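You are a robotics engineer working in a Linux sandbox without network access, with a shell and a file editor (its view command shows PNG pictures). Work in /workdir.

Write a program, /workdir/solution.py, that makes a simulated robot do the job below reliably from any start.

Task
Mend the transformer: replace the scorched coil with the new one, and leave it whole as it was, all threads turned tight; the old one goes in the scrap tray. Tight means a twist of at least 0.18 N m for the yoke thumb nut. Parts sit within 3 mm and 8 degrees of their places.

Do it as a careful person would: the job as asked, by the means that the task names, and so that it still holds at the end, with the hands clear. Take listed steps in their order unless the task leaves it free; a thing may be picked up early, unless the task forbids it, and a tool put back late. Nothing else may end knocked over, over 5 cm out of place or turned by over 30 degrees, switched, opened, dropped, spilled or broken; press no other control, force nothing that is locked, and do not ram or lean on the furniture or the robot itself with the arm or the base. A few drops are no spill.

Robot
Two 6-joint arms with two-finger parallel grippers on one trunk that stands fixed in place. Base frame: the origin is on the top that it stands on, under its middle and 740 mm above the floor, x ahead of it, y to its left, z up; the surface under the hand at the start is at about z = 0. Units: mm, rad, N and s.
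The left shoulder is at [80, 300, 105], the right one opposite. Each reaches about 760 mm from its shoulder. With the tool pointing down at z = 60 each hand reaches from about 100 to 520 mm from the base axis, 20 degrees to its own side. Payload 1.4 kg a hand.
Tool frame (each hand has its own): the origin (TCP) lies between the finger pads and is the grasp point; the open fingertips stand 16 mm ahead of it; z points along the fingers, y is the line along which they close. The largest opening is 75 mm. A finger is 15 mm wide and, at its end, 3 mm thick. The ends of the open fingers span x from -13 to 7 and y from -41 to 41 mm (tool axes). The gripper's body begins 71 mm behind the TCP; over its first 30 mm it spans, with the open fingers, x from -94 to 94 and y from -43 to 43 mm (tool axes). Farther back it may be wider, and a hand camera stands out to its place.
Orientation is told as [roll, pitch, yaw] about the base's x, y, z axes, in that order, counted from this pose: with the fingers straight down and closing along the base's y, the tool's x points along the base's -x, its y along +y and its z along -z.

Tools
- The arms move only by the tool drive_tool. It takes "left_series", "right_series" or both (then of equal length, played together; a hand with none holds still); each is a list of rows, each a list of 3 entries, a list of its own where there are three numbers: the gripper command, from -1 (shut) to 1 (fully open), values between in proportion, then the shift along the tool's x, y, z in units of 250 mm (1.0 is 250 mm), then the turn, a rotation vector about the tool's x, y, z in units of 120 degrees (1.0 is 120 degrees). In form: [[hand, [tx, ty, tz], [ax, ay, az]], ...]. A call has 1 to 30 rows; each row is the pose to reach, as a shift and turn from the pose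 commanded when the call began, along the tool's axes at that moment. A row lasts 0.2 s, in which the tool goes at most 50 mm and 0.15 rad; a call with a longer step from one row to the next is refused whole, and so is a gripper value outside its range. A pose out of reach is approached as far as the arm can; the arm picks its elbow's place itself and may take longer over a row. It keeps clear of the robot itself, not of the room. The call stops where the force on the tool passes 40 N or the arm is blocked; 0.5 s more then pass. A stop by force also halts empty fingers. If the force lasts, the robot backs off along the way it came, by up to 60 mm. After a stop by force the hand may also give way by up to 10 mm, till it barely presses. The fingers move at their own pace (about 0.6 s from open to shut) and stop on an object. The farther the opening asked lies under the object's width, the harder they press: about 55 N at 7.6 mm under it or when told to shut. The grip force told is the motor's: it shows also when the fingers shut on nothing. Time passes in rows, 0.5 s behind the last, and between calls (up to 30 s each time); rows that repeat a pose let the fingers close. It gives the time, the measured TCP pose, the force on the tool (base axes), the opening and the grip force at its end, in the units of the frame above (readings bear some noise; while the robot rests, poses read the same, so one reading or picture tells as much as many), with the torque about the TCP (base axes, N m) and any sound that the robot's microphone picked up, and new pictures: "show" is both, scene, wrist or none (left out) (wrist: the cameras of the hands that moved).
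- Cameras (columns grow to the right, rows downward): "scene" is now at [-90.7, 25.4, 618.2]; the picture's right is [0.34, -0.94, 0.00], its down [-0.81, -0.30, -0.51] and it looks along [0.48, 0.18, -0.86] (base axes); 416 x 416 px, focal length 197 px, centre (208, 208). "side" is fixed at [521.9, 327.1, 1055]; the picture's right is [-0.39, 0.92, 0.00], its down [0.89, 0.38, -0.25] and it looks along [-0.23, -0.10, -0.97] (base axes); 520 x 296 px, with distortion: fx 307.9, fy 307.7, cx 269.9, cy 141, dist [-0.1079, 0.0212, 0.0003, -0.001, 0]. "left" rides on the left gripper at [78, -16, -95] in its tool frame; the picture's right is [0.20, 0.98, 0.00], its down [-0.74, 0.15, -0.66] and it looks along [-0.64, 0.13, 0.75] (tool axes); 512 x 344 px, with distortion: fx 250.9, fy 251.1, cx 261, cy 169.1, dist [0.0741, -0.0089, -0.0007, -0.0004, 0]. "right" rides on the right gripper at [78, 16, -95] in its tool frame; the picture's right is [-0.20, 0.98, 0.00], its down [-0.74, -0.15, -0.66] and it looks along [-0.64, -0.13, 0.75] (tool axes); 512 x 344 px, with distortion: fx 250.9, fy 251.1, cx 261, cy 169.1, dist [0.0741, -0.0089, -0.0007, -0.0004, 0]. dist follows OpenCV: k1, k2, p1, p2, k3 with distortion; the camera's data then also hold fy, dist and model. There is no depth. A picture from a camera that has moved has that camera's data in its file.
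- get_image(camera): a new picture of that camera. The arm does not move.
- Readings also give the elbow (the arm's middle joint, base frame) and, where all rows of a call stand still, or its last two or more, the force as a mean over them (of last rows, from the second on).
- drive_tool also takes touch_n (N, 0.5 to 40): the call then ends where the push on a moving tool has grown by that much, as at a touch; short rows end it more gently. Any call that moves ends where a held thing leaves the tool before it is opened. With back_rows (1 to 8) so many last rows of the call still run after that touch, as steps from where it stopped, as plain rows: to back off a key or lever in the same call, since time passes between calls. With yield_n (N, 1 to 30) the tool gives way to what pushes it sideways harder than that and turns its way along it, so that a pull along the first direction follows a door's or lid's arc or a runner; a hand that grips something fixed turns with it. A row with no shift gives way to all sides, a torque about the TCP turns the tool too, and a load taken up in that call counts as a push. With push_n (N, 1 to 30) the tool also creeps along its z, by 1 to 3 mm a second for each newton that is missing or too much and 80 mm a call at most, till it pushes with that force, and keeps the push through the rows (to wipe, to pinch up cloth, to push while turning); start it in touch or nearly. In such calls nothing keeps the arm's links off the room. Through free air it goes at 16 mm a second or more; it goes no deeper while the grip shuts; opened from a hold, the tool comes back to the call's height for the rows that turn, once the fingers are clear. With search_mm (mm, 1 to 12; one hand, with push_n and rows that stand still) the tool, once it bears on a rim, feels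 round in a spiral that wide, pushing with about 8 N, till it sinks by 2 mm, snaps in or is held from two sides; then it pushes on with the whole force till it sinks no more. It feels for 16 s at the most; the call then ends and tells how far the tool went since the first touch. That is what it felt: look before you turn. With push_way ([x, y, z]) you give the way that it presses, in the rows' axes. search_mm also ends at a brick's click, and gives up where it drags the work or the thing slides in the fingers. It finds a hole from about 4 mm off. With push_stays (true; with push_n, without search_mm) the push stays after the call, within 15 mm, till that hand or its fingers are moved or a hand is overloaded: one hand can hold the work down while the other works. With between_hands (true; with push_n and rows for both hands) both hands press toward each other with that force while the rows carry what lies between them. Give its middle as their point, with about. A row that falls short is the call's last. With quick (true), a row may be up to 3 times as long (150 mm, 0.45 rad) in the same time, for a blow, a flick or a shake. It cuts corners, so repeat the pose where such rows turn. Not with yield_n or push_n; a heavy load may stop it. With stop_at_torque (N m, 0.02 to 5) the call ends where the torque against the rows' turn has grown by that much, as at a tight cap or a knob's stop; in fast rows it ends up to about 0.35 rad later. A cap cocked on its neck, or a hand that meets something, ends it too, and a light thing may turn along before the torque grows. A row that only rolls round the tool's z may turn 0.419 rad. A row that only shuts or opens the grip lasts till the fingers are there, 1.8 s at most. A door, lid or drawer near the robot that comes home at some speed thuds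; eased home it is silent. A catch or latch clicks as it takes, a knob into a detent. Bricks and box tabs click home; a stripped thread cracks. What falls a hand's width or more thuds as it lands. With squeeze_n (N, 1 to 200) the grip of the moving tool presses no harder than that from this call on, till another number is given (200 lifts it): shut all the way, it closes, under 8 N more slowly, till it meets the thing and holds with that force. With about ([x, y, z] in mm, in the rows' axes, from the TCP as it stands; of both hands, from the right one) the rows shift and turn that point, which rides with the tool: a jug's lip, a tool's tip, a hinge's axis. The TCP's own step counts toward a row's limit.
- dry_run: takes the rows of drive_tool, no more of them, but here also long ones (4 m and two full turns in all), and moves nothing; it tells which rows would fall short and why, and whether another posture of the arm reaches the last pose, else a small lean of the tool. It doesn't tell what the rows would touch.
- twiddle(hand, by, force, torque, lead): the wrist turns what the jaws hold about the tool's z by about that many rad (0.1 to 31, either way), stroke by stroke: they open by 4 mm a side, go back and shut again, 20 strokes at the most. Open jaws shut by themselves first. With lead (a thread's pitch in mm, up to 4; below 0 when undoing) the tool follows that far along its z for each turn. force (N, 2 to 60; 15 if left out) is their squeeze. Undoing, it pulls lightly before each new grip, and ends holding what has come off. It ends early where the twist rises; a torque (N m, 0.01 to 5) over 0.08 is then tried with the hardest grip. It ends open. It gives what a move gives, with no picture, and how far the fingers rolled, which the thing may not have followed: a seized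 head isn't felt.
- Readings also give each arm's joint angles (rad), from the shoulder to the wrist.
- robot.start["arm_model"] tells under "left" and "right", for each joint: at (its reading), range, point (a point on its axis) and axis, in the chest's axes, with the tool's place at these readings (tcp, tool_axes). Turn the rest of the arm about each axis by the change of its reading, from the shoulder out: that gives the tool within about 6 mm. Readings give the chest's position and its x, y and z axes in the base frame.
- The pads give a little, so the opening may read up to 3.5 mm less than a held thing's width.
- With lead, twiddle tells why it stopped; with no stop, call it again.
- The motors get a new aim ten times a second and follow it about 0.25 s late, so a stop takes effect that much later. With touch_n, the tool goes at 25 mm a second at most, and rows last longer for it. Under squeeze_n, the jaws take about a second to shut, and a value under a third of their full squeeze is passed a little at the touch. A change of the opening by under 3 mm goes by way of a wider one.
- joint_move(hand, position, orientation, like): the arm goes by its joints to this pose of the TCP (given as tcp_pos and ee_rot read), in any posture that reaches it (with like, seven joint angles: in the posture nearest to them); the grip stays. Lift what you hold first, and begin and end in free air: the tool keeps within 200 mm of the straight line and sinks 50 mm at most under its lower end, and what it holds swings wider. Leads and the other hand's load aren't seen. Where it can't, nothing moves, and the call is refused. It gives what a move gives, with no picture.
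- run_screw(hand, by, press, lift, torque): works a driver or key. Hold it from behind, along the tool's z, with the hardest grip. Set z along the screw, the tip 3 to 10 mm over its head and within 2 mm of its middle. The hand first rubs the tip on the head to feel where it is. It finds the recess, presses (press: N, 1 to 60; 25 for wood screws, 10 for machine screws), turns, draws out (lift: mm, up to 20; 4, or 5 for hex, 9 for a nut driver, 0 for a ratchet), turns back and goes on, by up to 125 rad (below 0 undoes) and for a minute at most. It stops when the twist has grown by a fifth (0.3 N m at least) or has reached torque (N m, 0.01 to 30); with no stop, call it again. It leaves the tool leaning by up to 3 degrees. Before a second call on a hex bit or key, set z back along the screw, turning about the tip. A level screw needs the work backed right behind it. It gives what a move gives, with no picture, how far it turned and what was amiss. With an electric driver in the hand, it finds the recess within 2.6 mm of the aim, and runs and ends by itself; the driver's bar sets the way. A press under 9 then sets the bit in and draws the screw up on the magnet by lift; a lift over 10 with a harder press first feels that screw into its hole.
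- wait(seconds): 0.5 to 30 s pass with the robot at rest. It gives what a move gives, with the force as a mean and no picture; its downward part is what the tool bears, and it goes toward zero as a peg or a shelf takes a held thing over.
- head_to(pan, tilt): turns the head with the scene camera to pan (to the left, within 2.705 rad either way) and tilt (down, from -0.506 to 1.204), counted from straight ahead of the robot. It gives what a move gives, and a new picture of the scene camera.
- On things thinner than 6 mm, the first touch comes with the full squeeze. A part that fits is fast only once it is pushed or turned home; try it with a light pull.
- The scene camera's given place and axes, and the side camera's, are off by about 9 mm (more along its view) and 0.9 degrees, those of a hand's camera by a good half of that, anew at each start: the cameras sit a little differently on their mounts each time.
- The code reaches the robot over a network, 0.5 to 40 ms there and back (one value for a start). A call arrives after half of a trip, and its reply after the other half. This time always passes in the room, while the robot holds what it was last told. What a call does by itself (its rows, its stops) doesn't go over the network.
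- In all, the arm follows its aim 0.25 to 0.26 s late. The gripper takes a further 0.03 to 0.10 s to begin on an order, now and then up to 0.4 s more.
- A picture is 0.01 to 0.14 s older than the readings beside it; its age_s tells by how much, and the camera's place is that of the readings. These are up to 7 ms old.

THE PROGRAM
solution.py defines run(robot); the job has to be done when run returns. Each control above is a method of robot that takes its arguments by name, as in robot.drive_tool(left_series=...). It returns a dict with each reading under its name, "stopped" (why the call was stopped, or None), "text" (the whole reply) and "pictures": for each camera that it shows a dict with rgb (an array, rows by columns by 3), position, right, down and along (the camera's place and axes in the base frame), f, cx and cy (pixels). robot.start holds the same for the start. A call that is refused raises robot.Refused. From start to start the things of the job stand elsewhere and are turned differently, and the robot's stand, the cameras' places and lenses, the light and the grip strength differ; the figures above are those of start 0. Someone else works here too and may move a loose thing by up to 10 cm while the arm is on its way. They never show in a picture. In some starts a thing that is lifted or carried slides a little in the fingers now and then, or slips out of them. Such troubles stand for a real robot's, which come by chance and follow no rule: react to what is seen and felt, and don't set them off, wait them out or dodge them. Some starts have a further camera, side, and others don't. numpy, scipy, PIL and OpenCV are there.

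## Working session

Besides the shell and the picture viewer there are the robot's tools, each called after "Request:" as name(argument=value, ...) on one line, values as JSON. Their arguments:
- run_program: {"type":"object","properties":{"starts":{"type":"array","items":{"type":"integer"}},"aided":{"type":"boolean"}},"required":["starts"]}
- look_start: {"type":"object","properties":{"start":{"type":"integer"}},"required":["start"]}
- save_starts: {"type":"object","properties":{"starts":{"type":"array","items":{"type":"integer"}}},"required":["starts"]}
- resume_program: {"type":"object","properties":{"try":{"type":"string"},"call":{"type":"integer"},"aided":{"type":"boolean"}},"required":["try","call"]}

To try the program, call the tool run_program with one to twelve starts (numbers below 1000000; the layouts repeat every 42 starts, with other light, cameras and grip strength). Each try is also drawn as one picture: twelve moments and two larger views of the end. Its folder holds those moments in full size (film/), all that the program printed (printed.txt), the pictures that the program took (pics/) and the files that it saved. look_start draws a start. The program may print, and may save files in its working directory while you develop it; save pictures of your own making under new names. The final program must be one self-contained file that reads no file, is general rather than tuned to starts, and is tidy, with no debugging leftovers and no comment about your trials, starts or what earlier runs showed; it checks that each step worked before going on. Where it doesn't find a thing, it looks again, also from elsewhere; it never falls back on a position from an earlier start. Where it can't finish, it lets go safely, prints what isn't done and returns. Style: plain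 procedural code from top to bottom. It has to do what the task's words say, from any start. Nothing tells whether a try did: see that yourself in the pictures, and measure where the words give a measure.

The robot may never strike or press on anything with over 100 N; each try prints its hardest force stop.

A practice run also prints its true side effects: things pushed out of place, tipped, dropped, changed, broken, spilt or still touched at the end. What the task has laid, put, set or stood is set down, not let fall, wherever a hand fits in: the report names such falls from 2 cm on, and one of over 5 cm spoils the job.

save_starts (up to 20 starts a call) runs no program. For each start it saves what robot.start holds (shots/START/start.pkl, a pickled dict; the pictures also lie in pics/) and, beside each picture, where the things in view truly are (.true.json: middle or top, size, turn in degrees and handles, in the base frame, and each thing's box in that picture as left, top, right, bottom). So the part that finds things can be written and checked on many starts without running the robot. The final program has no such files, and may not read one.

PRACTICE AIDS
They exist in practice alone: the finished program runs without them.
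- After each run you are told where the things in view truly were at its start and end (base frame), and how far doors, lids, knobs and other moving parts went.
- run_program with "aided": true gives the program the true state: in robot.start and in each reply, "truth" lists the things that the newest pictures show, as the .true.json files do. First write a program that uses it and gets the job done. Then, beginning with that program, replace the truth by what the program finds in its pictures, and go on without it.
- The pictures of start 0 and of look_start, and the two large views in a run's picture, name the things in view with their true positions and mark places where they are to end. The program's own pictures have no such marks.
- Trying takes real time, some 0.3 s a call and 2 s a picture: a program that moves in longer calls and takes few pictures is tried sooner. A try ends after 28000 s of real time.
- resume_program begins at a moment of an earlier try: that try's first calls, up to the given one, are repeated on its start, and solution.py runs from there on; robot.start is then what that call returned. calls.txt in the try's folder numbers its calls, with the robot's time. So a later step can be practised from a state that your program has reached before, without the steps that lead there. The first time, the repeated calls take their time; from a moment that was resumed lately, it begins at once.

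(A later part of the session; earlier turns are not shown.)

```bash
cd /workdir && cat src/h_work.py
```

```text
# ---------------------------------------------------------------- turning the nuts

TIGHT, FIRM = 0.36, 0.5  # the twist that a nut needs and the one it is turned to: N m as read, with the friction


def approach(things, arm, part, grasp):
    """Bring the open fingers round a part, looking at it on the way."""
    planned = place_of(things, part)
    hand, arm["grip"] = planned @ grasp, opening(part) / 37.5 - 1
    travel(arm, aloft(arm, backed(hand, np.clip(SAFE_HEIGHT - hand[2, 3], 0, 70 if part["fallen"] else 130))))
    near = part["body"]["size"][2] + 24 - part["grip"] + 8 * part["fallen"]
    for length, doubt in [(70, 2)] * part["fallen"] + [(near, 2 if part["fallen"] else 2.5), (0, 1), (0, 1)]:
        watch(things, arm, part, doubt)
        if apart(place_of(things, part), planned) > 40:
            raise Setback(f"the {part['name']} has been moved")
        alike = turnings(place_of(things, part), 180 if "thread" in part and part["fallen"] else part["turns"])
        place = max(alike, key=lambda turned: turned[:3, 0] @ planned[:3, 0])
        if not mounted(part):
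            part["place"] = place
        move(arm, backed(place @ grasp, length) if part["fallen"] else lifted(place @ grasp, length))


def check_grip(things, arm, part):
    if arm["gap"] < part["width"] - 10:
        part.update(place=place_of(things, part), rise=None, missing=True, fallen=True)
    if not -5.5 < arm["gap"] - part["width"] < 3:
        raise Setback(f"the fingers have missed the {part['name']}")


def seize(things, arm, part):
    set_gap(arm, 0)
    check_grip(things, arm, part)


def stroke(things, arm, nut, yaws, rises, tilt, gap, spin=0.37, **options):
    """Set the fingers to `gap`, then turn the hand about a nut's stud."""
    seat = things["transformer"]["place"] @ nut["seat"]
    count = max(1, int(np.ceil(abs(yaws[1] - yaws[0]) / spin)))
    postures = [posture(arm, eased(arm, seat @ gripping(nut["grip"] + rise, yaw, tilt)))[0]
                for yaw, rise in np.linspace(*zip(yaws, rises), count + 1)[1:]]
    drive(arm, [arm["aim"]] + lead(arm, postures), gap, quick=True, **options)
    if gap == 0:
        check_grip(things, arm, nut)
    if arm["stopped"] and "stop_at_torque" not in options:
        raise Setback(f"the {nut['name']} doesn't turn: {arm['stopped']}")


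def comes_free(arm, hand):
    """Pull lightly at the nut in the fingers, from the tool pose `hand`, and tell whether it comes along."""
    height = arm["pose"][2, 3]
    move(arm, lifted(hand, 8), 4, free=False)
    log('  pull', round(arm["pose"][2, 3] - height, 1))
    if arm["pose"][2, 3] - height > 4:
        return True
    move(arm, hand, 4, free=False)
    return False


def catches(arm):
    """Press the nut in the fingers down and turn it a little. Tells whether the thread then holds it."""
    axis = pose((arm["pose"] @ arm["load"]["in_hand"])[:3, 3])
    hands = [axis @ flat(0, 0, -4, -angle) @ inv(axis) @ arm["pose"] for angle in np.linspace(0, CATCH, 10)]
    follow(arm, [posture(arm, eased(arm, hand))[0] for hand in hands], free=False)
    log('  caught?', [t['foot_top_z'] for t in truth('yoke thumb nut')])
    return not comes_free(arm, arm["pose"])


def unscrew(things, arm, nut):
    """Turn a nut off its thread, slowly where it comes loose. Gives the grasp in which the fingers then hold it."""
    tilt, low, high = plan_strokes(things, arm, nut)
    grasp = gripping(nut["grip"], low, tilt)
    approach(things, arm, nut, grasp)
    seize(things, arm, nut)
    if nut["rise"] == THREAD and comes_free(arm, place_of(things, nut) @ grasp):
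        return grasp
    for count in range(int(3 * THREAD / LEAD / (high - low))):
        end = min(high, low + (THREAD - nut["rise"]) / LEAD + 1.2)
        rises, grasp = (nut["rise"], min(nut["rise"] + (end - low) * LEAD, THREAD)), gripping(nut["grip"], end, tilt)
        stroke(things, arm, nut, (low, end), rises, tilt, 0, 0.37 if rises[1] < THREAD - 0.1 else 0.15)
        nut["rise"] = rises[1]
        if nut["rise"] == THREAD and comes_free(arm, place_of(things, nut) @ grasp):
            return grasp
        if count % 4 == 0:
            watch(things, arm, nut)
        stroke(things, arm, nut, (end, low), (nut["rise"],) * 2, tilt, 42)
    raise Setback(f"the {nut['name']} doesn't come off")


def follow_nut(things, arm, nut):
    """Look at a nut that is being turned down, and note it if it has stayed higher than was reckoned."""
    view = watch(things, arm, nut)
    on = seen_on_seat(things, view, nut, nut["rise"])
    on = seen_on_seat(things, view, nut, THREAD) if on is None else on
    if on is not None and on[2, 3] > nut["rise"] + 1.8:
        nut["rise"] = min(THREAD, on[2, 3] - 0.5)


def turn_tight(things, arm, nut, yaw, tilt):
    """Turn a seated nut on in small steps till it is firm, or till three grips have only got it tight.
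    Tells whether it is tight."""
    for _ in range(3):
        watch(things, arm, nut)
        move(arm, place_of(things, nut) @ gripping(nut["grip"], yaw, tilt))
        seize(things, arm, nut)
        last, most = 0.0, 0.0
        for turned in np.arange(1, 19) * 0.035:
            stroke(things, arm, nut, (yaw, yaw - turned), (nut["rise"],) * 2, tilt, None, 1.0)
            last, most = arm["torque"][2], max(most, (last + arm["torque"][2]) / 2)
            log('  twist', last)
            if most > FIRM:
                log('TIGHT', most)
                return True
        log('TIGHT (not firm)' if most >= TIGHT else 'NOT TIGHT', most)
        stroke(things, arm, nut, (yaw - turned, yaw), (nut["rise"],) * 2, tilt, 42)
        if most < TIGHT:
            nut["rise"] -= turned * LEAD
            return False
    return True


def turn_down(things, arm, nut, least):
    """Turn a nut down its stud till it is tight or, by the count of its turns, at the rise `least`."""
    tilt, low, high = plan_strokes(things, arm, nut)
    approach(things, arm, nut, gripping(nut["grip"], high, tilt))
    for count in range(int(3 * THREAD / LEAD / (high - low))):
        end = max(low, high - (nut["rise"] - least) / LEAD)
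        rises = np.array([nut["rise"], nut["rise"] - (high - end) * LEAD])
        press = 3 if rises[0] > THREAD - PITCH else 0
        spin = 0.37 if 1.3 < rises[1] and rises[0] < THREAD - 0.3 else 0.135
        stroke(things, arm, nut, (high, end), rises - press, tilt, 0, spin, stop_at_torque=0.25)
        hand, midway, stopped = inv(place_of(things, nut)) @ arm["pose"], (end + high) / 2, arm["stopped"]
        yaw = midway + wrap(yaw_of(hand[:3, :3] @ DOWN_AXES) - midway)
        nut["rise"] -= (high - yaw) * LEAD
        log('  rise', round(nut["rise"], 2))
        if stopped:
            relax(arm)
        if count % 4 == 3 or stopped:
            follow_nut(things, arm, nut)
        if stopped and nut["rise"] > 2.5:
            stroke(things, arm, nut, (yaw, high), (nut["rise"],) * 2, tilt, 0)
            nut["rise"] += (high - yaw) * LEAD
            continue
        if nut["rise"] > least + 0.05:
            stroke(things, arm, nut, (yaw, high), (nut["rise"],) * 2, tilt, 42)
            nut["tight"] = bool(stopped) and turn_tight(things, arm, nut, high, tilt)
        if nut["tight"] or nut["rise"] <= least + 0.05:
            relax(arm)
            set_gap(arm, 45)
            move(arm, lifted(arm["pose"], 22), free=False)
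            return
    raise Setback(f"the {nut['name']} doesn't go down its thread")


# ---------------------------------------------------------------- taking and putting

def plan_pick(things, arm, part, where):
    """A grasp that suits `where` a part is to go. One that has toppled or lies cramped has to go to the bench first:
    then the roll at which it is to be set down there is given too."""
    if mounted(part):
        return plan_grasp(things, arm, part, where), None
    if lean_of(part["place"]) < 0.2 and (lies_free(things, part) or not part["fallen"]):
        grasp = plan_grasp(things, arm, part, where)
        hand = part["place"] @ grasp
        if scraping(surroundings(things, part), hand, opening(part)) < 2.5 and admitted(arm, lifted(hand, 35), hand):
            return grasp, None
    part["fallen"] = True
    return plan_rescue(things, arm, part)


def pick_up(things, arm, part, where):
    """Take a part from the bench or off the transformer."""
    roll, miss = None, np.zeros(3)
    if mounted(part) and "thread" in part:
        grasp = unscrew(things, arm, part)
    else:
        grasp, roll = plan_pick(things, arm, part, where)
        arm["tried"].append(place_of(things, part) @ grasp)
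        part["missing"] = part["fallen"]
        approach(things, arm, part, grasp)
        seize(things, arm, part)
        miss = (inv(arm["pose"]) @ place_of(things, part) @ grasp)[:3, 3] * (1, 0, 1)
    hand, seized = place_of(things, part) @ grasp, pose(miss) @ inv(grasp)
    if roll is None:
        stations = [lifted(hand, part["entry"] + 12 if mounted(part) else 25)]
    else:
        stations = [lifted(hand, 6), lifted(backed(hand, 70), 6)]
    arm["load"] = {"thing": part, "where": where if roll is None else "bench", "grasp": grasp, "roll": roll or 0.0,
                   "rescued": roll is not None, "seized": seized, "in_hand": seized, "sag": arm["sag"]}
    part.update(place=None, rise=None, missing=False, fallen=False)
    arm["tried"] = []
    for station in stations:
        move(arm, station, 5, free=False)
    update_map(arm, things)


def let_go(arm):
    """Open the fingers round a load that stands on something, and draw them clear of it."""
    load, arm["load"] = arm["load"], None
    part, arm["sag"], arm["tried"] = load["thing"], load["sag"], []
    part.update(place=arm["pose"] @ load["in_hand"], missing=True, fallen=True)
    relax(arm)
    set_gap(arm, part["width"] + (10 if load["rescued"] else 18))
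    way = -arm["pose"][:3, 2] if load["rescued"] else UP
    move(arm, pose(way * (part["body"]["size"][2] + 26 - part["grip"])) @ arm["pose"], free=False)


def set_down(things, arm, user):
    """Set the load down in the tray, or on a free place of the bench from which the arm `user` can take it."""
    load, tray = arm["load"], things["tray"]
    part, grasp = load["thing"], load["grasp"]
    place = best_goal(things, arm, part, "tray", grasp)[1] if load["where"] == "tray" else free_place(things, arm, user)
    arm["tried"].append(place @ grasp)
    travel(arm, aloft(arm, place @ grasp))
    if load["where"] == "tray":
        in_tray = inv(tray["place"]) @ place
        watch(things, arm, tray, 2.5)
        place = tray["place"] @ in_tray
    else:
        follow_load(things, arm, look(arm))
    hand = eased(arm, place @ inv(load["in_hand"]))
    hand = lifted(hand, lowest(part["body"], place) - lowest(part["body"], hand @ load["in_hand"]))
    travel(arm, eased(arm, lifted(hand, 60)))
    move(arm, lifted(hand, 20))
    touch_down(arm, hand)
    log('set down', part['name'], show(arm["pose"] @ load["in_hand"]), round(arm["pose"][2, 3] - hand[2, 3], 1))
    let_go(arm)
    if not load["rescued"]:
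        part.update(missing=False, fallen=False, place=flat(*part["place"][:3, 3], yaw_of(part["place"])))
        try:
            watch(things, arm, part, 1.5)
        finally:
            part["fallen"] = part["missing"]


def rub(arm, middle, shifts):
    follow(arm, [posture(arm, eased(arm, pose(shift) @ middle))[0] for shift in shifts], free=False)


def feel_round(arm, middle, reach, start):
    """Rub the load to and fro through the tool pose `middle`, each time in a new direction."""
    phases = np.linspace(0, 4 * np.pi, 29)[1:]
    rub(arm, middle, [heading(start + phase / 4) * reach * np.sin(phase) for phase in phases])


def work_in(arm):
    """Let the yoke bear with its own weight, and rub it about, so that it doesn't hang on the studs' shoulders."""
    middle, arm["sag"] = arm["pose"], arm["load"]["sag"]
    lines = [way * 8 * np.sin(phase) for way in middle[:3, :2].T for phase in np.linspace(0, 2 * np.pi, 15)[1:]]
    rub(arm, middle, lines + [heading(phase) * (10 - phase / 2) for phase in np.linspace(0, 20, 45)])


def fit_on(things, arm):
    """Put the load on its leg or its studs."""
    load, core = arm["load"], things["transformer"]
    part, entry = load["thing"], load["thing"]["entry"]
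    seat = inv(core["place"]) @ best_goal(things, arm, part, "transformer", load["grasp"])[1]
    ends = np.outer((-1, 1), part["body"]["size"] * (1, 0, 0))

    def hand(height):
        return core["place"] @ lifted(seat, height) @ inv(load["in_hand"])

    def seen():
        """How far the load is beside its seat, and how far its higher end is above it."""
        watch(things, arm, core)
        on = inv(core["place"] @ seat) @ arm["pose"] @ load["in_hand"]
        return norm(on[:2, 3]), carry(on, ends)[:, 2].max()

    travel(arm, aloft(arm, hand(0)))
    watch(things, arm, core, 2.5)
    for attempt in range(3):
        for height in (entry + 13, entry + 7):
            move(arm, hand(height))
            watch(things, arm, core)
        middle = hand(0)
        move(arm, hand(entry - 6), 2.5, free=False)
        middle[2, 3], (beside, above) = arm["pose"][2, 3], seen()
        for k, start in enumerate((0, 0.4, 0.2, 0.6)):
            if above < entry - 2.5 and k >= attempt:
                break
            log('FEEL', k)
            feel_round(arm, lifted(middle, -3 - k), 3.5 + k, start + attempt)
            beside, above = seen()
        if above < entry - 2.5 and beside < 3.5:
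            touch_down(arm, hand(0))
            if seen()[1] < 3 + 0.03 * ends[1, 0] and ("thread" not in part or catches(arm)):
                if part["name"] == "yoke":
                    work_in(arm)
                let_go(arm)
                if note_seated(things, arm, part, 1):
                    return
                raise Setback(f"the {part['name']} hasn't stayed on its seat")
        move(arm, lifted(arm["pose"], hand(entry + 7)[2, 3] - arm["pose"][2, 3]), 5, free=False)
    load["where"] = "bench"
    raise Setback(f"the {part['name']} doesn't go on")


# ---------------------------------------------------------------- the job

def lies_free(things, part):
    """Whether a part lies on the bench, clear of all other things."""
    if mounted(part):
        return False
    outline_below = carry(part["place"], part["body"]["edges"][:, :3]) * (1, 1, 0) + UP * 2
    return clearance(surroundings(things, part), outline_below).min() > 8


def is_at(things, part, where):
    if where == "transformer" or mounted(part):
        return where == "transformer" and mounted(part)
    if where == "bench":
        return lies_free(things, part)
    middle = carry(inv(things["tray"]["place"]) @ part["place"], UP * part["middle"])
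    return bool(np.all(np.abs(middle) < (55, 40, 37)))


def fallen_on_seat(things, arm, part, within_mm):
    """If a fallen part is this near to its seat, look whether it has come to rest on that."""
    if not part["fallen"]:
        return False
    seat = things["transformer"]["place"] @ part["seat"]
    if apart(part["place"], seat) > within_mm:
        return False
    travel(arm, aloft(arm, flat(*seat[:3, 3]) @ gripping(165 - seat[2, 3], azimuth(arm, seat))))
    return note_seated(things, arm, part, 2.5)


def find_again(things, arms, thing):
    """Find a thing that isn't where it was, if that is so."""
    if not thing["missing"] or fallen_on_seat(things, arms[0], thing, 50):
        return
    arm = min(arms, key=lambda arm: radius(arm, thing["place"]) - 200 * (arm is arms[0]) + 200 * (not arm["views"]))
    if arm is not arms[0]:
        withdraw(arms[0])
    if not pick_out(things, arm, thing, look_at(things, arm, thing["place"][:3, 3] * (1, 1, 0) + UP * 20)):
        withdraw(arm)
        search(things, arms, thing)
    elif arm is not arms[0]:
        withdraw(arm)
    fallen_on_seat(things, arms[0], thing, 8)


def take(things, arms, part, where):
    """Pick a part up. One that lies awkwardly is first put in a handy place, by the arm that is nearer to it."""
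    arm = arms[0]
    far = not mounted(part) and (radius(arm, part["place"]) > 420 or behind_trunk(arm, part["place"])
                                 or len(arm["tried"]) > 1)
    if far:
        arm = min(arms, key=lambda arm: radius(arm, part["place"]))
    if arm is not arms[0]:
        withdraw(arms[0])
        if arm["landmark"] != part["name"]:
            search(things, [arm], part)
        travel(arm, viewpoint(things, arm, part["place"][:3, 3], 0, False))
        watch(things, arm, part, 2.5)
    refresh(things, arm)
    pick_up(things, arm, part, "bench" if far else where)


def bring(things, arms, name, where):
    """Bring a part to the bench, the tray or the transformer."""
    part = things[name]
    for _ in range(8):
        if not any(arm["load"] for arm in arms):
            find_again(things, arms, part)
            if is_at(things, part, where):
                return
            take(things, arms, part, where)
        arm = arms[0] if arms[0]["load"] else arms[1]
        if arm["load"]["where"] == "transformer":
            fit_on(things, arm)
        else:
            set_down(things, arm, arms[0])
        if arm is not arms[0]:
            withdraw(arm)
        update_map(arms[0], things)
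    raise Setback(f"the {name} doesn't get to the {where}")


def screw_on(things, arms, name):
    """Put a nut on and run it down to the yoke, but no farther: alone, it would only lever the yoke's far end up."""
    bring(things, arms, name, "transformer")
    turn_down(things, arms[0], things[name], 0.4)


def tighten(things, arms, name):
    """Turn a nut tight. If it isn't within a turn past its seat, it may have stayed higher than was reckoned."""
    nut = things[name]
    bring(things, arms, name, "transformer")
    nut.update(tight=False, rise=max(nut["rise"], -0.5))
    turn_down(things, arms[0], nut, -1.2)
    if not nut["tight"]:
        raise Setback(f"the {name} doesn't get tight")


def back_off(arms):
    """After a setback: empty fingers open, a hand that is low rises, and an arm that hinders the other gives way."""
    for arm in arms:
        if arm["views"]:
            relax(arm)
            if not arm["load"]:
                set_gap(arm, max(arm["gap"] + 18, 45))
            rise = min(60, SAFE_HEIGHT - underside(arm, arm["pose"]))
            if rise > 10:
                move(arm, lifted(arm["pose"], rise) if arm["load"] else backed(arm["pose"], rise), free=False)
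    for arm in arms:
        if arm["in_the_way"]:
            arm["in_the_way"] = False
            give_way(arm)


def persist(things, arms, step, *what):
    """Do a step, trying it again after a setback."""
    for attempt in range(8):
        try:
            if attempt:
                back_off(arms)
                find_again(things, arms, things["transformer"])
                find_again(things, arms, things["tray"])
            log('STEP', step.__name__, what)
            return step(things, arms, *what)
        except Setback as setback:
            print(f"Setback: {setback}.")
            log('SETBACK', setback)
    raise Setback("it went wrong again and again")


def clear_away(things, arms):
    """Set down whatever a hand still holds, and draw the hands back."""
    for arm in arms:
        for _ in range(3):
            try:
                back_off([arm])
                if arm["load"]:
                    arm["load"]["where"] = "bench"
                    set_down(things, arm, arm)
                if arm["views"]:
                    withdraw(arm)
                break
            except Setback as setback:
                print(f"Setback: {setback}.")


STEPS = [("find the things", survey),
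         ("take the first nut off", bring, "first nut", "bench"),
         ("take the second nut off", bring, "second nut", "bench"),
         ("lift the yoke off", bring, "yoke", "bench"),
         ("put the scorched coil in the tray", bring, "old coil", "tray"),
         ("put the new coil on", bring, "new coil", "transformer"),
         ("put the yoke back", bring, "yoke", "transformer"),
         ("screw the first nut on", screw_on, "first nut"),
         ("screw the second nut on", screw_on, "second nut"),
         ("tighten the second nut", tighten, "second nut"),
         ("tighten the first nut", tighten, "first nut")]


def run(robot):
    things, arms = make_things(), make_arms(robot)
    report = "The transformer is mended."
    for count, (_, *step) in enumerate(STEPS):
        try:
            persist(things, arms, *step)
            save(things, arms, count + 1)
        except Setback:
            report = "Not done: " + "; ".join(title for title, *_ in STEPS[count:]) + "."
            break
    clear_away(things, arms)
    print(report)
```

```bash
cd /workdir && sed -n 325,345p src/e_arm.py; sed -n 1,165p src/f_look.py
```

```text
        return "fall short" not in text
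    except arm["robot"].Refused:
        return False


def travel(arm, target):
    """Go up, round the arm's base as far drawn in as the room asks, and down to a true pose."""
    def cost(postures):
        hands = [forward(arm, joints + arm["offset"])[0] for joints in postures]
        return 0.02 * len(hands) + np.sum([crowding(arm, hand_points(arm, hand)).sum() ** 2 for hand in hands])

    if posture(arm, target)[1] < -0.3:
        raise Setback(f"the {arm['name']} arm doesn't reach its goal")
    up, down, routes = [aloft(arm, arm["pose"])], [aloft(arm, target)], []
    for farthest in (None, 300, 230, 180, 140):
        detour = [aloft(arm, place, farthest) for place in (arm["pose"], target)] if farthest else []
        routes.append(route(arm, [station for station in up + detour + down if in_reach(arm, station)] + [target]))
    follow(arm, min(routes, key=cost), rest=2)


# ---------------------------------------------------------------- finding things with a hand's camera

HAND_DOUBT = np.array([3, 3, 3, 0.012, 0.012, 0.012])  # how far a hand may be from where it is believed to be
PLANE = np.mgrid[-300:900:5, -900:900:5, 0:1].transpose(1, 2, 3, 0)[:, :, 0].astype(float)


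def place_camera(arm, view):
    """Note where the camera was for this picture, by what is now known of the arm, and what it held before it."""
    view["hand"] = forward(arm, view["joints"] + arm["offset"])[0]
    view["camera"] = view["hand"] @ arm["mount"]
    view["fingers"] = [(fingers(round(view["gap"]), 1.5), inv(arm["mount"]))]
    return view


def look(arm):
    view = make_view(drive(arm, [arm["aim"]], show="wrist")["pictures"][arm["name"]])
    view.update(joints=arm["joints"], gap=arm["gap"])
    return place_camera(arm, view)


def in_the_way(view, others):
    back = inv(view["camera"])
    return view["fingers"] + [(body, back @ place) for body, place in others]


def hand_spread(view, place, hand):
    """How the likely errors of the hand's pose show as twists of a thing at this place."""
    return adjoint(inv(place) @ view["hand"] @ pose((-20, 0, -50))) * hand


def locate(view, body, guess, own, hand, others):
    """Fit a shape near `guess`, given the likely errors of its own pose and of the hand's."""
    spread = np.c_[np.diag(own), hand_spread(view, guess, hand)]
    spread = np.linalg.cholesky(spread @ spread.T + 1e-10 * np.eye(6))
    guess, others = inv(view["camera"]) @ guess, in_the_way(view, others)
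    seen, found, information = fine_fit(view, body, rough_fit(view, body, guess, others, spread), others, spread, guess)
    return view["camera"] @ seen, found, information


def patches(view, thing):
    """The places over the bench where the picture has most of a thing's paints."""
    ahead = carry(inv(view["camera"]), PLANE + UP * thing["mark"][2])
    pixels = project(view, ahead)
    shown = within(view, pixels) & (norm(ahead[..., :2], axis=-1) < 1.5 * ahead[..., 2])
    share = cv2.GaussianBlur(read(view["paint"][thing["paints"]].sum(0), pixels) * shown, (0, 0), thing["spot"] / 5)
    peaks = (share == cv2.dilate(share, np.ones((7, 7)))) & (share > 0.04)
    return PLANE[peaks][np.argsort(-share[peaks])[:8]]


def spot(things, view, thing, doubt):
    """Search a whole picture for a thing that stands upright on the bench. Gives how sure that is, and the fit."""
    body, others = body_of(things, thing), surroundings(things, thing)
    back, hiding = inv(view["camera"]), in_the_way(view, others)
    own = np.r_[[thing["spot"] / 3 + 3] * 2, 0, 0, 0, 0.15]
    guesses = [flat(*patch, yaw) @ pose(np.multiply(thing["mark"], (-1, -1, 0))) for patch in patches(view, thing)
               for yaw in np.arange(0, 2 * np.pi / thing["turns"] - 0.01, np.pi / 9)]
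    guesses.sort(key=lambda guess: -match(view, body, back @ guess, hiding))
    guesses = guesses[:3] + [guess @ flat(0, 0, 0, np.pi) for guess in guesses[:1] if thing["turns"] == 1]
    best = (0.0, None, None)
    for guess in guesses + [flat(*last[:2, 3], 0, yaw_of(last)) for last in [thing["place"]] if last is not None]:
        place, found, information = locate(view, body, guess, own, HAND_DOUBT * doubt, others)
        shown = within(view, project(view, carry(back @ place, body["edges"][:, :3]))).mean()
        sure = found * match(view, body, back @ place, hiding) * (1 + shown) / 2
        log('   spot', thing['name'], show(place), round(found, 2), round(sure, 2))
        if sure > best[0] and abs(lowest(body, place)) < 6 * doubt and lean_of(place) < 0.15:
            best = (sure, place, information)
    return best


def calibrate_camera(arm, views):
    """Find how the camera sits on its mount, from the outline of the open fingers."""
    guess, spread = inv(arm["mount"]), adjoint(arm["mount"]) * (3, 3, 6, 0.005, 0.005, 0.005)
    fits = []
    for view in views:
        body = fingers(round(view["gap"], 1))
        fits.append(fine_fit(view, body, rough_fit(view, body, guess, [], spread), [], spread, guess))
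    best = sorted(fits, key=lambda fit: -fit[1])[:3]
    log('fingers', np.array([f[1] for f in fits]), six(twist_of(best[0][0] @ arm['mount'])))
    if best[1][1] > 0.5:
        arm["mount"] = inv(guess @ twist(np.median([twist_of(inv(guess) @ fit[0]) for fit in best], axis=0)))


def learn_offsets(arm, view, place, information):
    """Refine the joints' reading errors from where the arm's landmark is seen: one step of a Kalman filter.
    Its state is those errors and the landmark's x, y and yaw. Gives the landmark's corrected place."""
    if arm["anchor"] is None:
        arm["anchor"] = flat(place[0, 3], place[1, 3], 0, yaw_of(place))
        arm["doubt"] = block_diag(arm["doubt"][:6, :6], np.diag(np.square([50, 50, 0.3])))
    anchor, tcp, from_hand = arm["anchor"], view["hand"][:3, 3], inv(view["hand"]) @ place
    error = anchor @ inv(place)
    miss = np.r_[carry(error, tcp) - tcp, turn_of(error[:3, :3])]
    slope = np.c_[forward(arm, view["joints"] + arm["offset"])[1], -np.eye(6)[:, :2],
                  -np.r_[np.cross(UP, tcp - anchor[:3, 3]), UP]]
    lever = adjoint(pose(-tcp) @ place)
    noise = np.diag(np.square([0.8] * 3 + [0.006] * 3)) + 4 * lever @ inv(information + 1e-3 * np.eye(6)) @ lever.T
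    doubt = arm["doubt"] + np.diag(np.square([0.0005] * 6 + [0.1, 0.1, 0.001]))
    weight = inv(slope @ doubt @ slope.T + noise)
    if miss @ weight @ miss > 60:
        arm["anchor"] = None
        return place
    step = doubt @ slope.T @ weight @ miss
    arm["doubt"] = doubt - doubt @ slope.T @ weight @ slope @ doubt
    arm["offset"] = arm["offset"] + step[:6]
    arm["anchor"] = flat(anchor[0, 3] + step[6], anchor[1, 3] + step[7], 0, yaw_of(anchor) + step[8])
    arm["pose"] = forward(arm, arm["joints"] + arm["offset"])[0]
    return place_camera(arm, view)["hand"] @ from_hand


def follow_load(things, arm, view):
    """Correct by a picture how the hand's load sits in the fingers, in which it may slide and swivel."""
    load, others = arm["load"], in_the_way(view, surroundings(things))
    body, first, last = load["thing"]["body"], inv(arm["mount"]) @ load["seized"], inv(arm["mount"]) @ load["in_hand"]
    spread = adjoint(inv(load["seized"])) * (1.2, 0.7, 4, 0.012, 0.05, 0.012)
    seen, found, _ = fine_fit(view, body, rough_fit(view, body, last, others, spread), others, spread, first)
    log('  load', round(found, 2), 'slid', six(twist_of(arm['mount'] @ seen @ inv(load["seized"]))))
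    if found > 0.45:
        load["in_hand"] = arm["mount"] @ seen


def watch(things, arm, thing, doubt=1.0):
    """Take a picture, and correct by it the place of this thing, unless it is hidden, and of the hand's load."""
    view, load = look(arm), arm["load"]
    thing = things["transformer"] if mounted(thing) else thing
    body, others = body_of(things, thing), surroundings(things, thing)
    held = [(load["thing"]["body"], arm["pose"] @ load["in_hand"])] if load else []
    fits = []
    for width in (doubt, 2.5):
        own = np.array([1, 1, 0, 0, 0, 0.5 / body["size"][0]]) * width ** 2 + np.repeat((thing["fallen"], 0), 3)
        if not fits or fits[0][1] < 0.72:
            fits.append(locate(view, body, thing["place"], own, HAND_DOUBT * width, others + held))
    place, found, information = max(fits, key=lambda fit: fit[1])
    log('  watch', thing['name'], round(found, 2), show(place), arm['offset'] * 1000)
    shown = [(body, place)]
    if not information.any():
        return view
    if found < 0.52 or place[2, 3] > 25 and not thing["fallen"]:
        overlay(view, shown, 'lost')
        thing["missing"] = True
        thing["fallen"] |= "rests" in thing and arm["landmark"] == "transformer"
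        raise Setback(f"the {thing['name']} isn't where it was")
    thing["place"] = place
    if load:
        follow_load(things, arm, view)
        shown.append((load['thing']['body'], arm["pose"] @ load["in_hand"]))
        log('     on thing', six(twist_of(inv(place) @ arm["pose"] @ load["in_hand"])))
    overlay(view, shown, 'watch')
    if thing["name"] == arm["landmark"] and not thing["fallen"] and not (load and load["thing"]["name"] == "yoke"):
        place = learn_offsets(arm, view, place, information)
    thing["place"] = place if thing["name"] == "transformer" else settled(thing, place)
    return view


def seen_on_seat(things, view, part, rise):
    """Where a part shows on the transformer, counted from its seat; None if it isn't seated at about this rise."""
    seat = things["transformer"]["place"] @ part["seat"]
    place, found, _ = locate(view, part["body"], lifted(seat, rise), (1.5, 1.5, 2.5, 0.02, 0.02, 0.03),
                             np.zeros(6), surroundings(things, part))
    on = inv(seat) @ place
    log('  on seat', part['name'], round(found, 2), six(twist_of(on)))
    seated = found > 0.5 and norm(on[:2, 3]) < 3 and abs(on[2, 3] - rise) < 3 and lean_of(on) < 0.07
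    return on if seated else None
```

```bash
cd /workdir && cat dev/clean.py; cat dev/ed.py; cat mk.sh; cat dg.sh; cat dev/x10.py; cat dev/wrap.py; ls runs | tail -30; ls dev
```

```text
import glob, re, ast
src = "".join(open(f).read() for f in sorted(glob.glob('/workdir/src/[a-h]_*.py')))
out = []
for line in src.split('\n'):
    s = line.strip()
    if s.startswith(('log(', 'overlay(', 'save(', 'shown = [(body, place)]', 'shown.append(', 'if place is not None: overlay', 'if place is not None: [overlay')) or s.endswith('# dev'):
        continue
    out.append(line)
text = '\n'.join(out)
ast.parse(text)
assert not re.search(r'(?<![\w.])(log|overlay|save|show|six)\(', text), re.findall(r'.*(?<![\w.])(?:log|overlay|save|show|six)\(.*', text)
open('/workdir/solution.py', 'w').write(text)
print(len(out), 'lines;', [i + 1 for i, l in enumerate(out) if len(l) > 120])
def sub(f, old, new, count=1):
    p='/workdir/src/'+f; s=open(p).read()
    assert s.count(old)>=1, (f, old[:60])
    assert count!=1 or s.count(old)==1, (f, 'multiple', old[:60])
    open(p,'w').write(s.replace(old,new))
def swap(f, start, end, new):
    p='/workdir/src/'+f; s=open(p).read(); a=s.index(start); b=s.index(end,a+1) if end else len(s)
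    open(p,'w').write(s[:a]+new+s[b:])
#!/bin/bash
cd /workdir; cat src/[a-h]_*.py dev/wrap.py "$@" > solution.py; python3 -c "import ast;ast.parse(open('solution.py').read())"
#!/bin/bash
# digest of a run
grep -v "^#\|   spot\|  rise\|  twist\|   likely\|   fit\|  watch\|  load\|     on thing\|CHECKPOINT\|^fingers \|^strokes\|  on seat" /workdir/runs/$1/log.txt | cut -c1-220
def main(robot):
    job(robot)
def go(things, arms, first):
    for k, (_, step, *what) in list(enumerate(STEPS))[first:]:
        try: persist(things, arms, step, *what)
        except Setback as e:
            log('GAVE UP', e); print('gave up at', what); break
        save(things, arms, k + 1)
    clear_away(things, arms)


# ---- dev only
import pickle, time, traceback
np.set_printoptions(precision=2, suppress=True, linewidth=220)
LOGF = open('log.txt', 'w'); LOG = []; NCALL = [0]; LAST = [None]; START = [None]
def log(*a): print(*a, file=LOGF, flush=True)
class Spy:
    def __init__(s, robot): s.r = robot; s.start = robot.start; s.Refused = robot.Refused; LAST[0] = START[0] = robot.start
    def __getattr__(s, name):
        def call(**kw):
            try: r = getattr(s.r, name)(**kw)
            except s.Refused as e:
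                log('REFUSED', name, e); raise
            NCALL[0] += 1; LAST[0] = r
            h = kw.get('hand') or kw.get('camera') or ('left' if 'left_series' in kw else 'right')
            if h not in ('left', 'right'): h = 'left'
            opts = {k: v for k, v in kw.items() if not k.endswith('series')}
            n = len(kw.get(h + '_series', []))
            extra = [l for l in r['text'].split('\n') if l and not l.startswith(('left_', 'right_', 'chest', 'head', 'clock', 'left joints', 'right joints', 'stops so'))]
            if name != 'get_image':
                log('#%d' % NCALL[0], name, h, n, opts, 't', r.get('clock'), 'p', r.get(h + '_tcp_pos'), r.get(h + '_ee_rot'), 'F', r.get(h + '_contact_force'), 'T', r.get(h + '_torque'), 'gap', r.get(h + '_finger_gap'), r.get(h + '_grasp_force'), extra)
            else: log('#%d' % NCALL[0], 'image', kw['camera'], 't', r.get('clock'))
            LOG.append(dict(n=NCALL[0], name=name, kw=kw, r=r))
            return r
        return call
def truth(name, r=None):
    return [t for t in (r or LAST[0]).get('truth', []) if t['name'] == name and 'centre' in t]
def true_flat(name, r=None, k=0):
    t = truth(name, r)[k]
    return flat(*t['centre'][:2], t['foot_top_z'][0], np.radians(t['yaw']))
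def show(m): return '(%.1f %.1f %.1f | yaw %.1f lean %.1f)' % (*m[:3, 3], np.degrees(yaw_of(m)), np.degrees(lean_of(m)))
def six(v): return '[%.1f %.1f %.1f | %.1f %.1f %.1f]' % (*v[:3], *np.degrees(v[3:]))
def overlay(view, items, name, k=2):
    im = cv2.resize((255 * (view['rgb'][:, :, ::-1] / 255.) ** 0.7).astype(np.uint8), None, fx=k, fy=k, interpolation=cv2.INTER_CUBIC)
    back = inv(view['camera'])
    for (body, place), col in zip(items, [(0, 255, 255), (255, 0, 255), (255, 255, 0), (0, 255, 0)]):
        others = view.get('fingers', []) + [(b, back @ p) for b, p in items if b is not body]
        uv = (project(view, carry(back @ place, outline(view, body, back @ place, others)[0])) + .5) * k - .5
        for u in uv: cv2.circle(im, (int(round(u[0] * 4)), int(round(u[1] * 4))), 3, col, -1, cv2.LINE_AA, 2)
    cv2.imwrite('o_%03d_%s.jpg' % (NCALL[0], name), im)
def draw_map(arm, things, marks=()):
    im = np.hstack([cv2.resize(np.uint8(255 - 255 * arm['crowding'][k][::-1, ::-1]), None, fx=3, fy=3, interpolation=cv2.INTER_NEAREST) for k in (0, 3, 7)])
    cv2.imwrite('map_%s_%03d.png' % (arm['name'], NCALL[0]), im)
def strip(o):
    if isinstance(o, dict): return {k: (None if k in ('robot', 'solids') else strip(v)) for k, v in o.items()}
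    if isinstance(o, (list, tuple)): return type(o)(strip(v) for v in o)
    return o
def checkpoint(*objs):
    pickle.dump(strip(objs), open('cp_%d.pkl' % NCALL[0], 'wb')); log('CHECKPOINT', NCALL[0])
def restore(robot, run, n):
    objs = pickle.load(open('/workdir/runs/%s/cp_%d.pkl' % (run, n), 'rb')); NCALL[0] = n
    def put(o):
        if isinstance(o, dict):
            if 'robot' in o: o['robot'] = robot
            for k, v in o.items():
                if k != 'robot': put(v)
        if isinstance(o, (list, tuple)):
            for v in o: put(v)
    put(objs); return objs
job = run
def run(robot):
    try: main(Spy(robot))
    except Exception: log(traceback.format_exc()); print(traceback.format_exc()[-900:])
    pickle.dump(LOG, open('log.pkl', 'wb'))
def save(things, arms, k):
    keep = [(a.pop('robot'), [v.pop('paint') for v in a['views']]) for a in arms]
    sol = {n: t.pop('solids') for n, t in things.items() if 'solids' in t}
    for a in arms:
        for v in a['views']: v['rgb'] = v['rgb'].astype(np.uint8)
    pickle.dump((things, arms, k), open('cp_%d.pkl' % NCALL[0], 'wb')); log('CHECKPOINT', NCALL[0], 'next step', k)
    for a, (r, ps) in zip(arms, keep):
        a['robot'] = r
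        for v, p in zip(a['views'], ps): v['paint'] = p; v['rgb'] = v['rgb'].astype(np.float32)
    for n in sol: things[n]['solids'] = sol[n]
def resume(robot, run, n):
    things, arms, k = pickle.load(open('/workdir/runs/%s/cp_%d.pkl' % (run, n), 'rb')); NCALL[0] = n
    fresh = make_things()
    for name, t in things.items(): t.update({key: v for key, v in fresh[name].items() if key not in ('place', 'rise', 'missing', 'fallen', 'play', 'tight') or key not in t})
    for a in arms:
        a['robot'] = robot
        for v in a['views']:
            w = make_view(dict(rgb=v['rgb'], position=(0, 0, 0), right=(1, 0, 0), down=(0, 1, 0), along=(0, 0, 1), f=1, cx=0, cy=0)); v['paint'], v['rgb'] = w['paint'], w['rgb']
    return things, arms, k
036_start125
036_start63
036_start93
036_start95
037_start63
038_start63
039_start127
039_start133
039_start145
039_start157
040_start93
041_start93
042_start172
042_start174
042_start183
042_start197
042_start199
042_start206
043_start213
043_start218
043_start220
043_start223
043_start228
043_start231
044_start234
044_start236
044_start237
044_start238
044_start240
044_start243
G.pkl
ba.py
clean.py
e1.py
e2.py
e3.py
e4.py
e40.py
e41.py
e42.py
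e5.py
ed.py
fall.py
feelstat.py
finstat.py
flip.py
grid.py
hs.py
kin.py
lay.py
m.png
mont.py
mv.py
names.py
nutviews.py
nv.py
nve.py
nvr.py
off.py
pg.py
plan_view.py
q1.py
q2.py
q3.py
q3a.txt
q3b.txt
q4.py
rec.py
replay.py
replay2.py
seatstat.py
st.py
summ.py
t1.py
t10.py
t11.py
t2.py
t3.py
t4.py
t5.py
t6.py
t6_new.txt
t6_old.txt
t7.py
t8.py
t9.py
t_dots.py
t_dots2.py
t_dots3.py
tf.py
tg.py
tr.py
v0.py
vis.py
wrap.py
x0.py
x1.py
x10.py
x11.py
x12.py
x13.py
x14.py
x2.py
x20.py
x21.py
x22.py
x3.py
x4.py
x5.py
x6.py
x7.py
x8.py
x9.py
xlib.py
z.py
```

```bash
cd /workdir && cat dev/nve.py; cat dev/nvr.py 2>/dev/null | head -60; ls -lt dev | head -12
```

```text
exec(open('/workdir/dev/nv.py').read().split("if __name__")[0])
C = pickle.load(open('/tmp/nvc.pkl', 'rb'))
VIEWS = {}
def get(k):
    c = C[k]; things = make_things()
    for n, t in c['th'].items(): things[n].update({f: v for f, v in t.items() if v is not None or f in ('place', 'rise')})
    nut = things['first nut' if 'first' in c['step'] else 'second nut']; nut['place'] = None
    a = c['arm']
    if k not in VIEWS:
        view = make_view(c['pic']); view['paint'] = view['paint'].astype(np.float16); view.update(joints=a['joints'], gap=a['gap']); VIEWS[k] = place_camera(a, view)
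    view = dict(VIEWS[k]); view['paint'] = view['paint'].astype(np.float32)
    return c, things, nut, a, view
def one(k):
    c, things, nut, a, view = get(k); core = things['transformer']
    held = a['pose'] @ c['in_hand']
    body = body_of(things, core)
    guess = flat(*c['place'][:2, 3], 0, yaw_of(c['place']))
    own = np.array([1, 1, 0, 0, 0, 0.5 / body["size"][0]])
    others = surroundings(things, core) + [(nut['body'], held)]
    if 'fit' not in c:
        place, found, info = locate(view, body, guess, own, HAND_DOUBT, others); c['fit'] = place
    else:
        spread = np.c_[np.diag(own), hand_spread(view, guess, HAND_DOUBT)]
        spread = np.linalg.cholesky(spread @ spread.T + 1e-10 * np.eye(6)); back = inv(view['camera'])
        seen, found, info = fine_fit(view, body, back @ c['fit'], in_the_way(view, others), spread, back @ guess)
        place = view['camera'] @ seen
    return (inv(place) @ held)[:3, 3] - c['true'], found, place
def evaluate(label, verbose=False):
    R = [one(k) for k in range(len(C))]
    E = np.array([r[0] for r in R]); lat = norm(E[:, :2], axis=1)
    if verbose:
        for c, r in zip(C, R): print(c['run'][5:], c['step'][16:22], c['i'], r[0], (c['on'] - c['true']), round(r[1], 2))
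    print(label, 'z mean %.2f sd %.2f worst %.1f | lat rms %.2f p90 %.2f max %.1f | found %.2f min %.2f' % (E[:, 2].mean(), E[:, 2].std(), np.abs(E[:, 2]).max(), np.sqrt((lat ** 2).mean()), np.percentile(lat, 90), lat.max(), np.mean([r[1] for r in R]), np.min([r[1] for r in R])), flush=True)
    return R
exec(open('/workdir/dev/nve.py').read())
def constrained(k):
    c, things, nut, a, view = get(k); core = things['transformer']; held = a['pose'] @ c['in_hand']
    body = body_of(things, core); others = in_the_way(view, surroundings(things, core) + [(nut['body'], held)]); back = inv(view['camera'])
    place = c['fit']; err = (inv(place) @ held)[:3, 3] - c['true']
    ray = inv(place)[:3, :3] @ (held[:3, 3] - view['camera'][:3, 3]); ray /= norm(ray)
    guess = place @ pose(ray * (err[2] / ray[2]))
    # free: rotations about the nut's place and shifts across the ray
    ad = adjoint(pose(c['true'])); side = np.linalg.svd(ray[None])[2][1:]
    spread = ad @ np.c_[np.r_[side.T * 3, np.zeros((3, 2))], np.r_[ray * 0.01, 0, 0, 0], np.r_[np.zeros((3, 3)), np.eye(3) * 0.03]]
    seen, found, _ = fine_fit(view, body, back @ guess, others, spread)
    return c, view, body, seen, others, found
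def pic(k):
    c, view, body, seen, others, found = constrained(k)
    pts, outw, inner, outer = outline(view, body, seen, others); off, merit, _ = measure_edges(view, body, seen, others, 3)
    z = 2; im = cv2.resize((255 * (view['rgb'][:, :, ::-1] / 255.) ** 0.7).astype(np.uint8), None, fx=z, fy=z, interpolation=cv2.INTER_CUBIC)
    p = project(view, carry(seen, pts)); q = project(view, carry(seen, pts + outw)) - p; q /= norm(q, axis=1)[:, None]
    for u, d, o, m in zip((p + .5) * z - .5, q, off, merit):
        if m > 0.1: cv2.line(im, tuple(np.rint(u * 4).astype(int)), tuple(np.rint((u + d * o * 14) * 4).astype(int)), (0, 255, 255) if o > 0 else (255, 0, 255), 1, cv2.LINE_AA, 2)
    cv2.putText(im, '%s %s %.2f' % (c['run'][5:], c['step'][16:22], found), (10, 670), 0, 0.8, (255, 255, 255), 2)
    return im[:480]
if __name__ == '__main__':
    ks = [k for k, c in enumerate(C) if (c['run'][9:], c['step'][16:21], c['i']) in [('start234', 'first', 3), ('start174', 'first', 1), ('start206', 'secon', 3), ('start237', 'first', 3)]]
    grid([pic(k) for k in ks], 2)
total 54048
-rw-r--r-- 1 agent agent  1987865 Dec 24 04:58 m.png
-rw-r--r-- 1 agent agent     1979 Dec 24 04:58 nvr.py
-rw-r--r-- 1 agent agent     2143 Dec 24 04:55 nve.py
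-rw-r--r-- 1 agent agent     1936 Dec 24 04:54 nv.py
-rw-r--r-- 1 agent agent     2229 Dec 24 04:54 nutviews.py
-rw-r--r-- 1 agent agent      595 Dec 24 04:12 flip.py
-rw-r--r-- 1 agent agent      727 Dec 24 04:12 finstat.py
-rw-r--r-- 1 agent agent      649 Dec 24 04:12 feelstat.py
-rw-r--r-- 1 agent agent      653 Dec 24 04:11 seatstat.py
-rw-r--r-- 1 agent agent     1003 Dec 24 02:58 x22.py
-rw-r--r-- 1 agent agent     2650 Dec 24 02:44 e42.py
```

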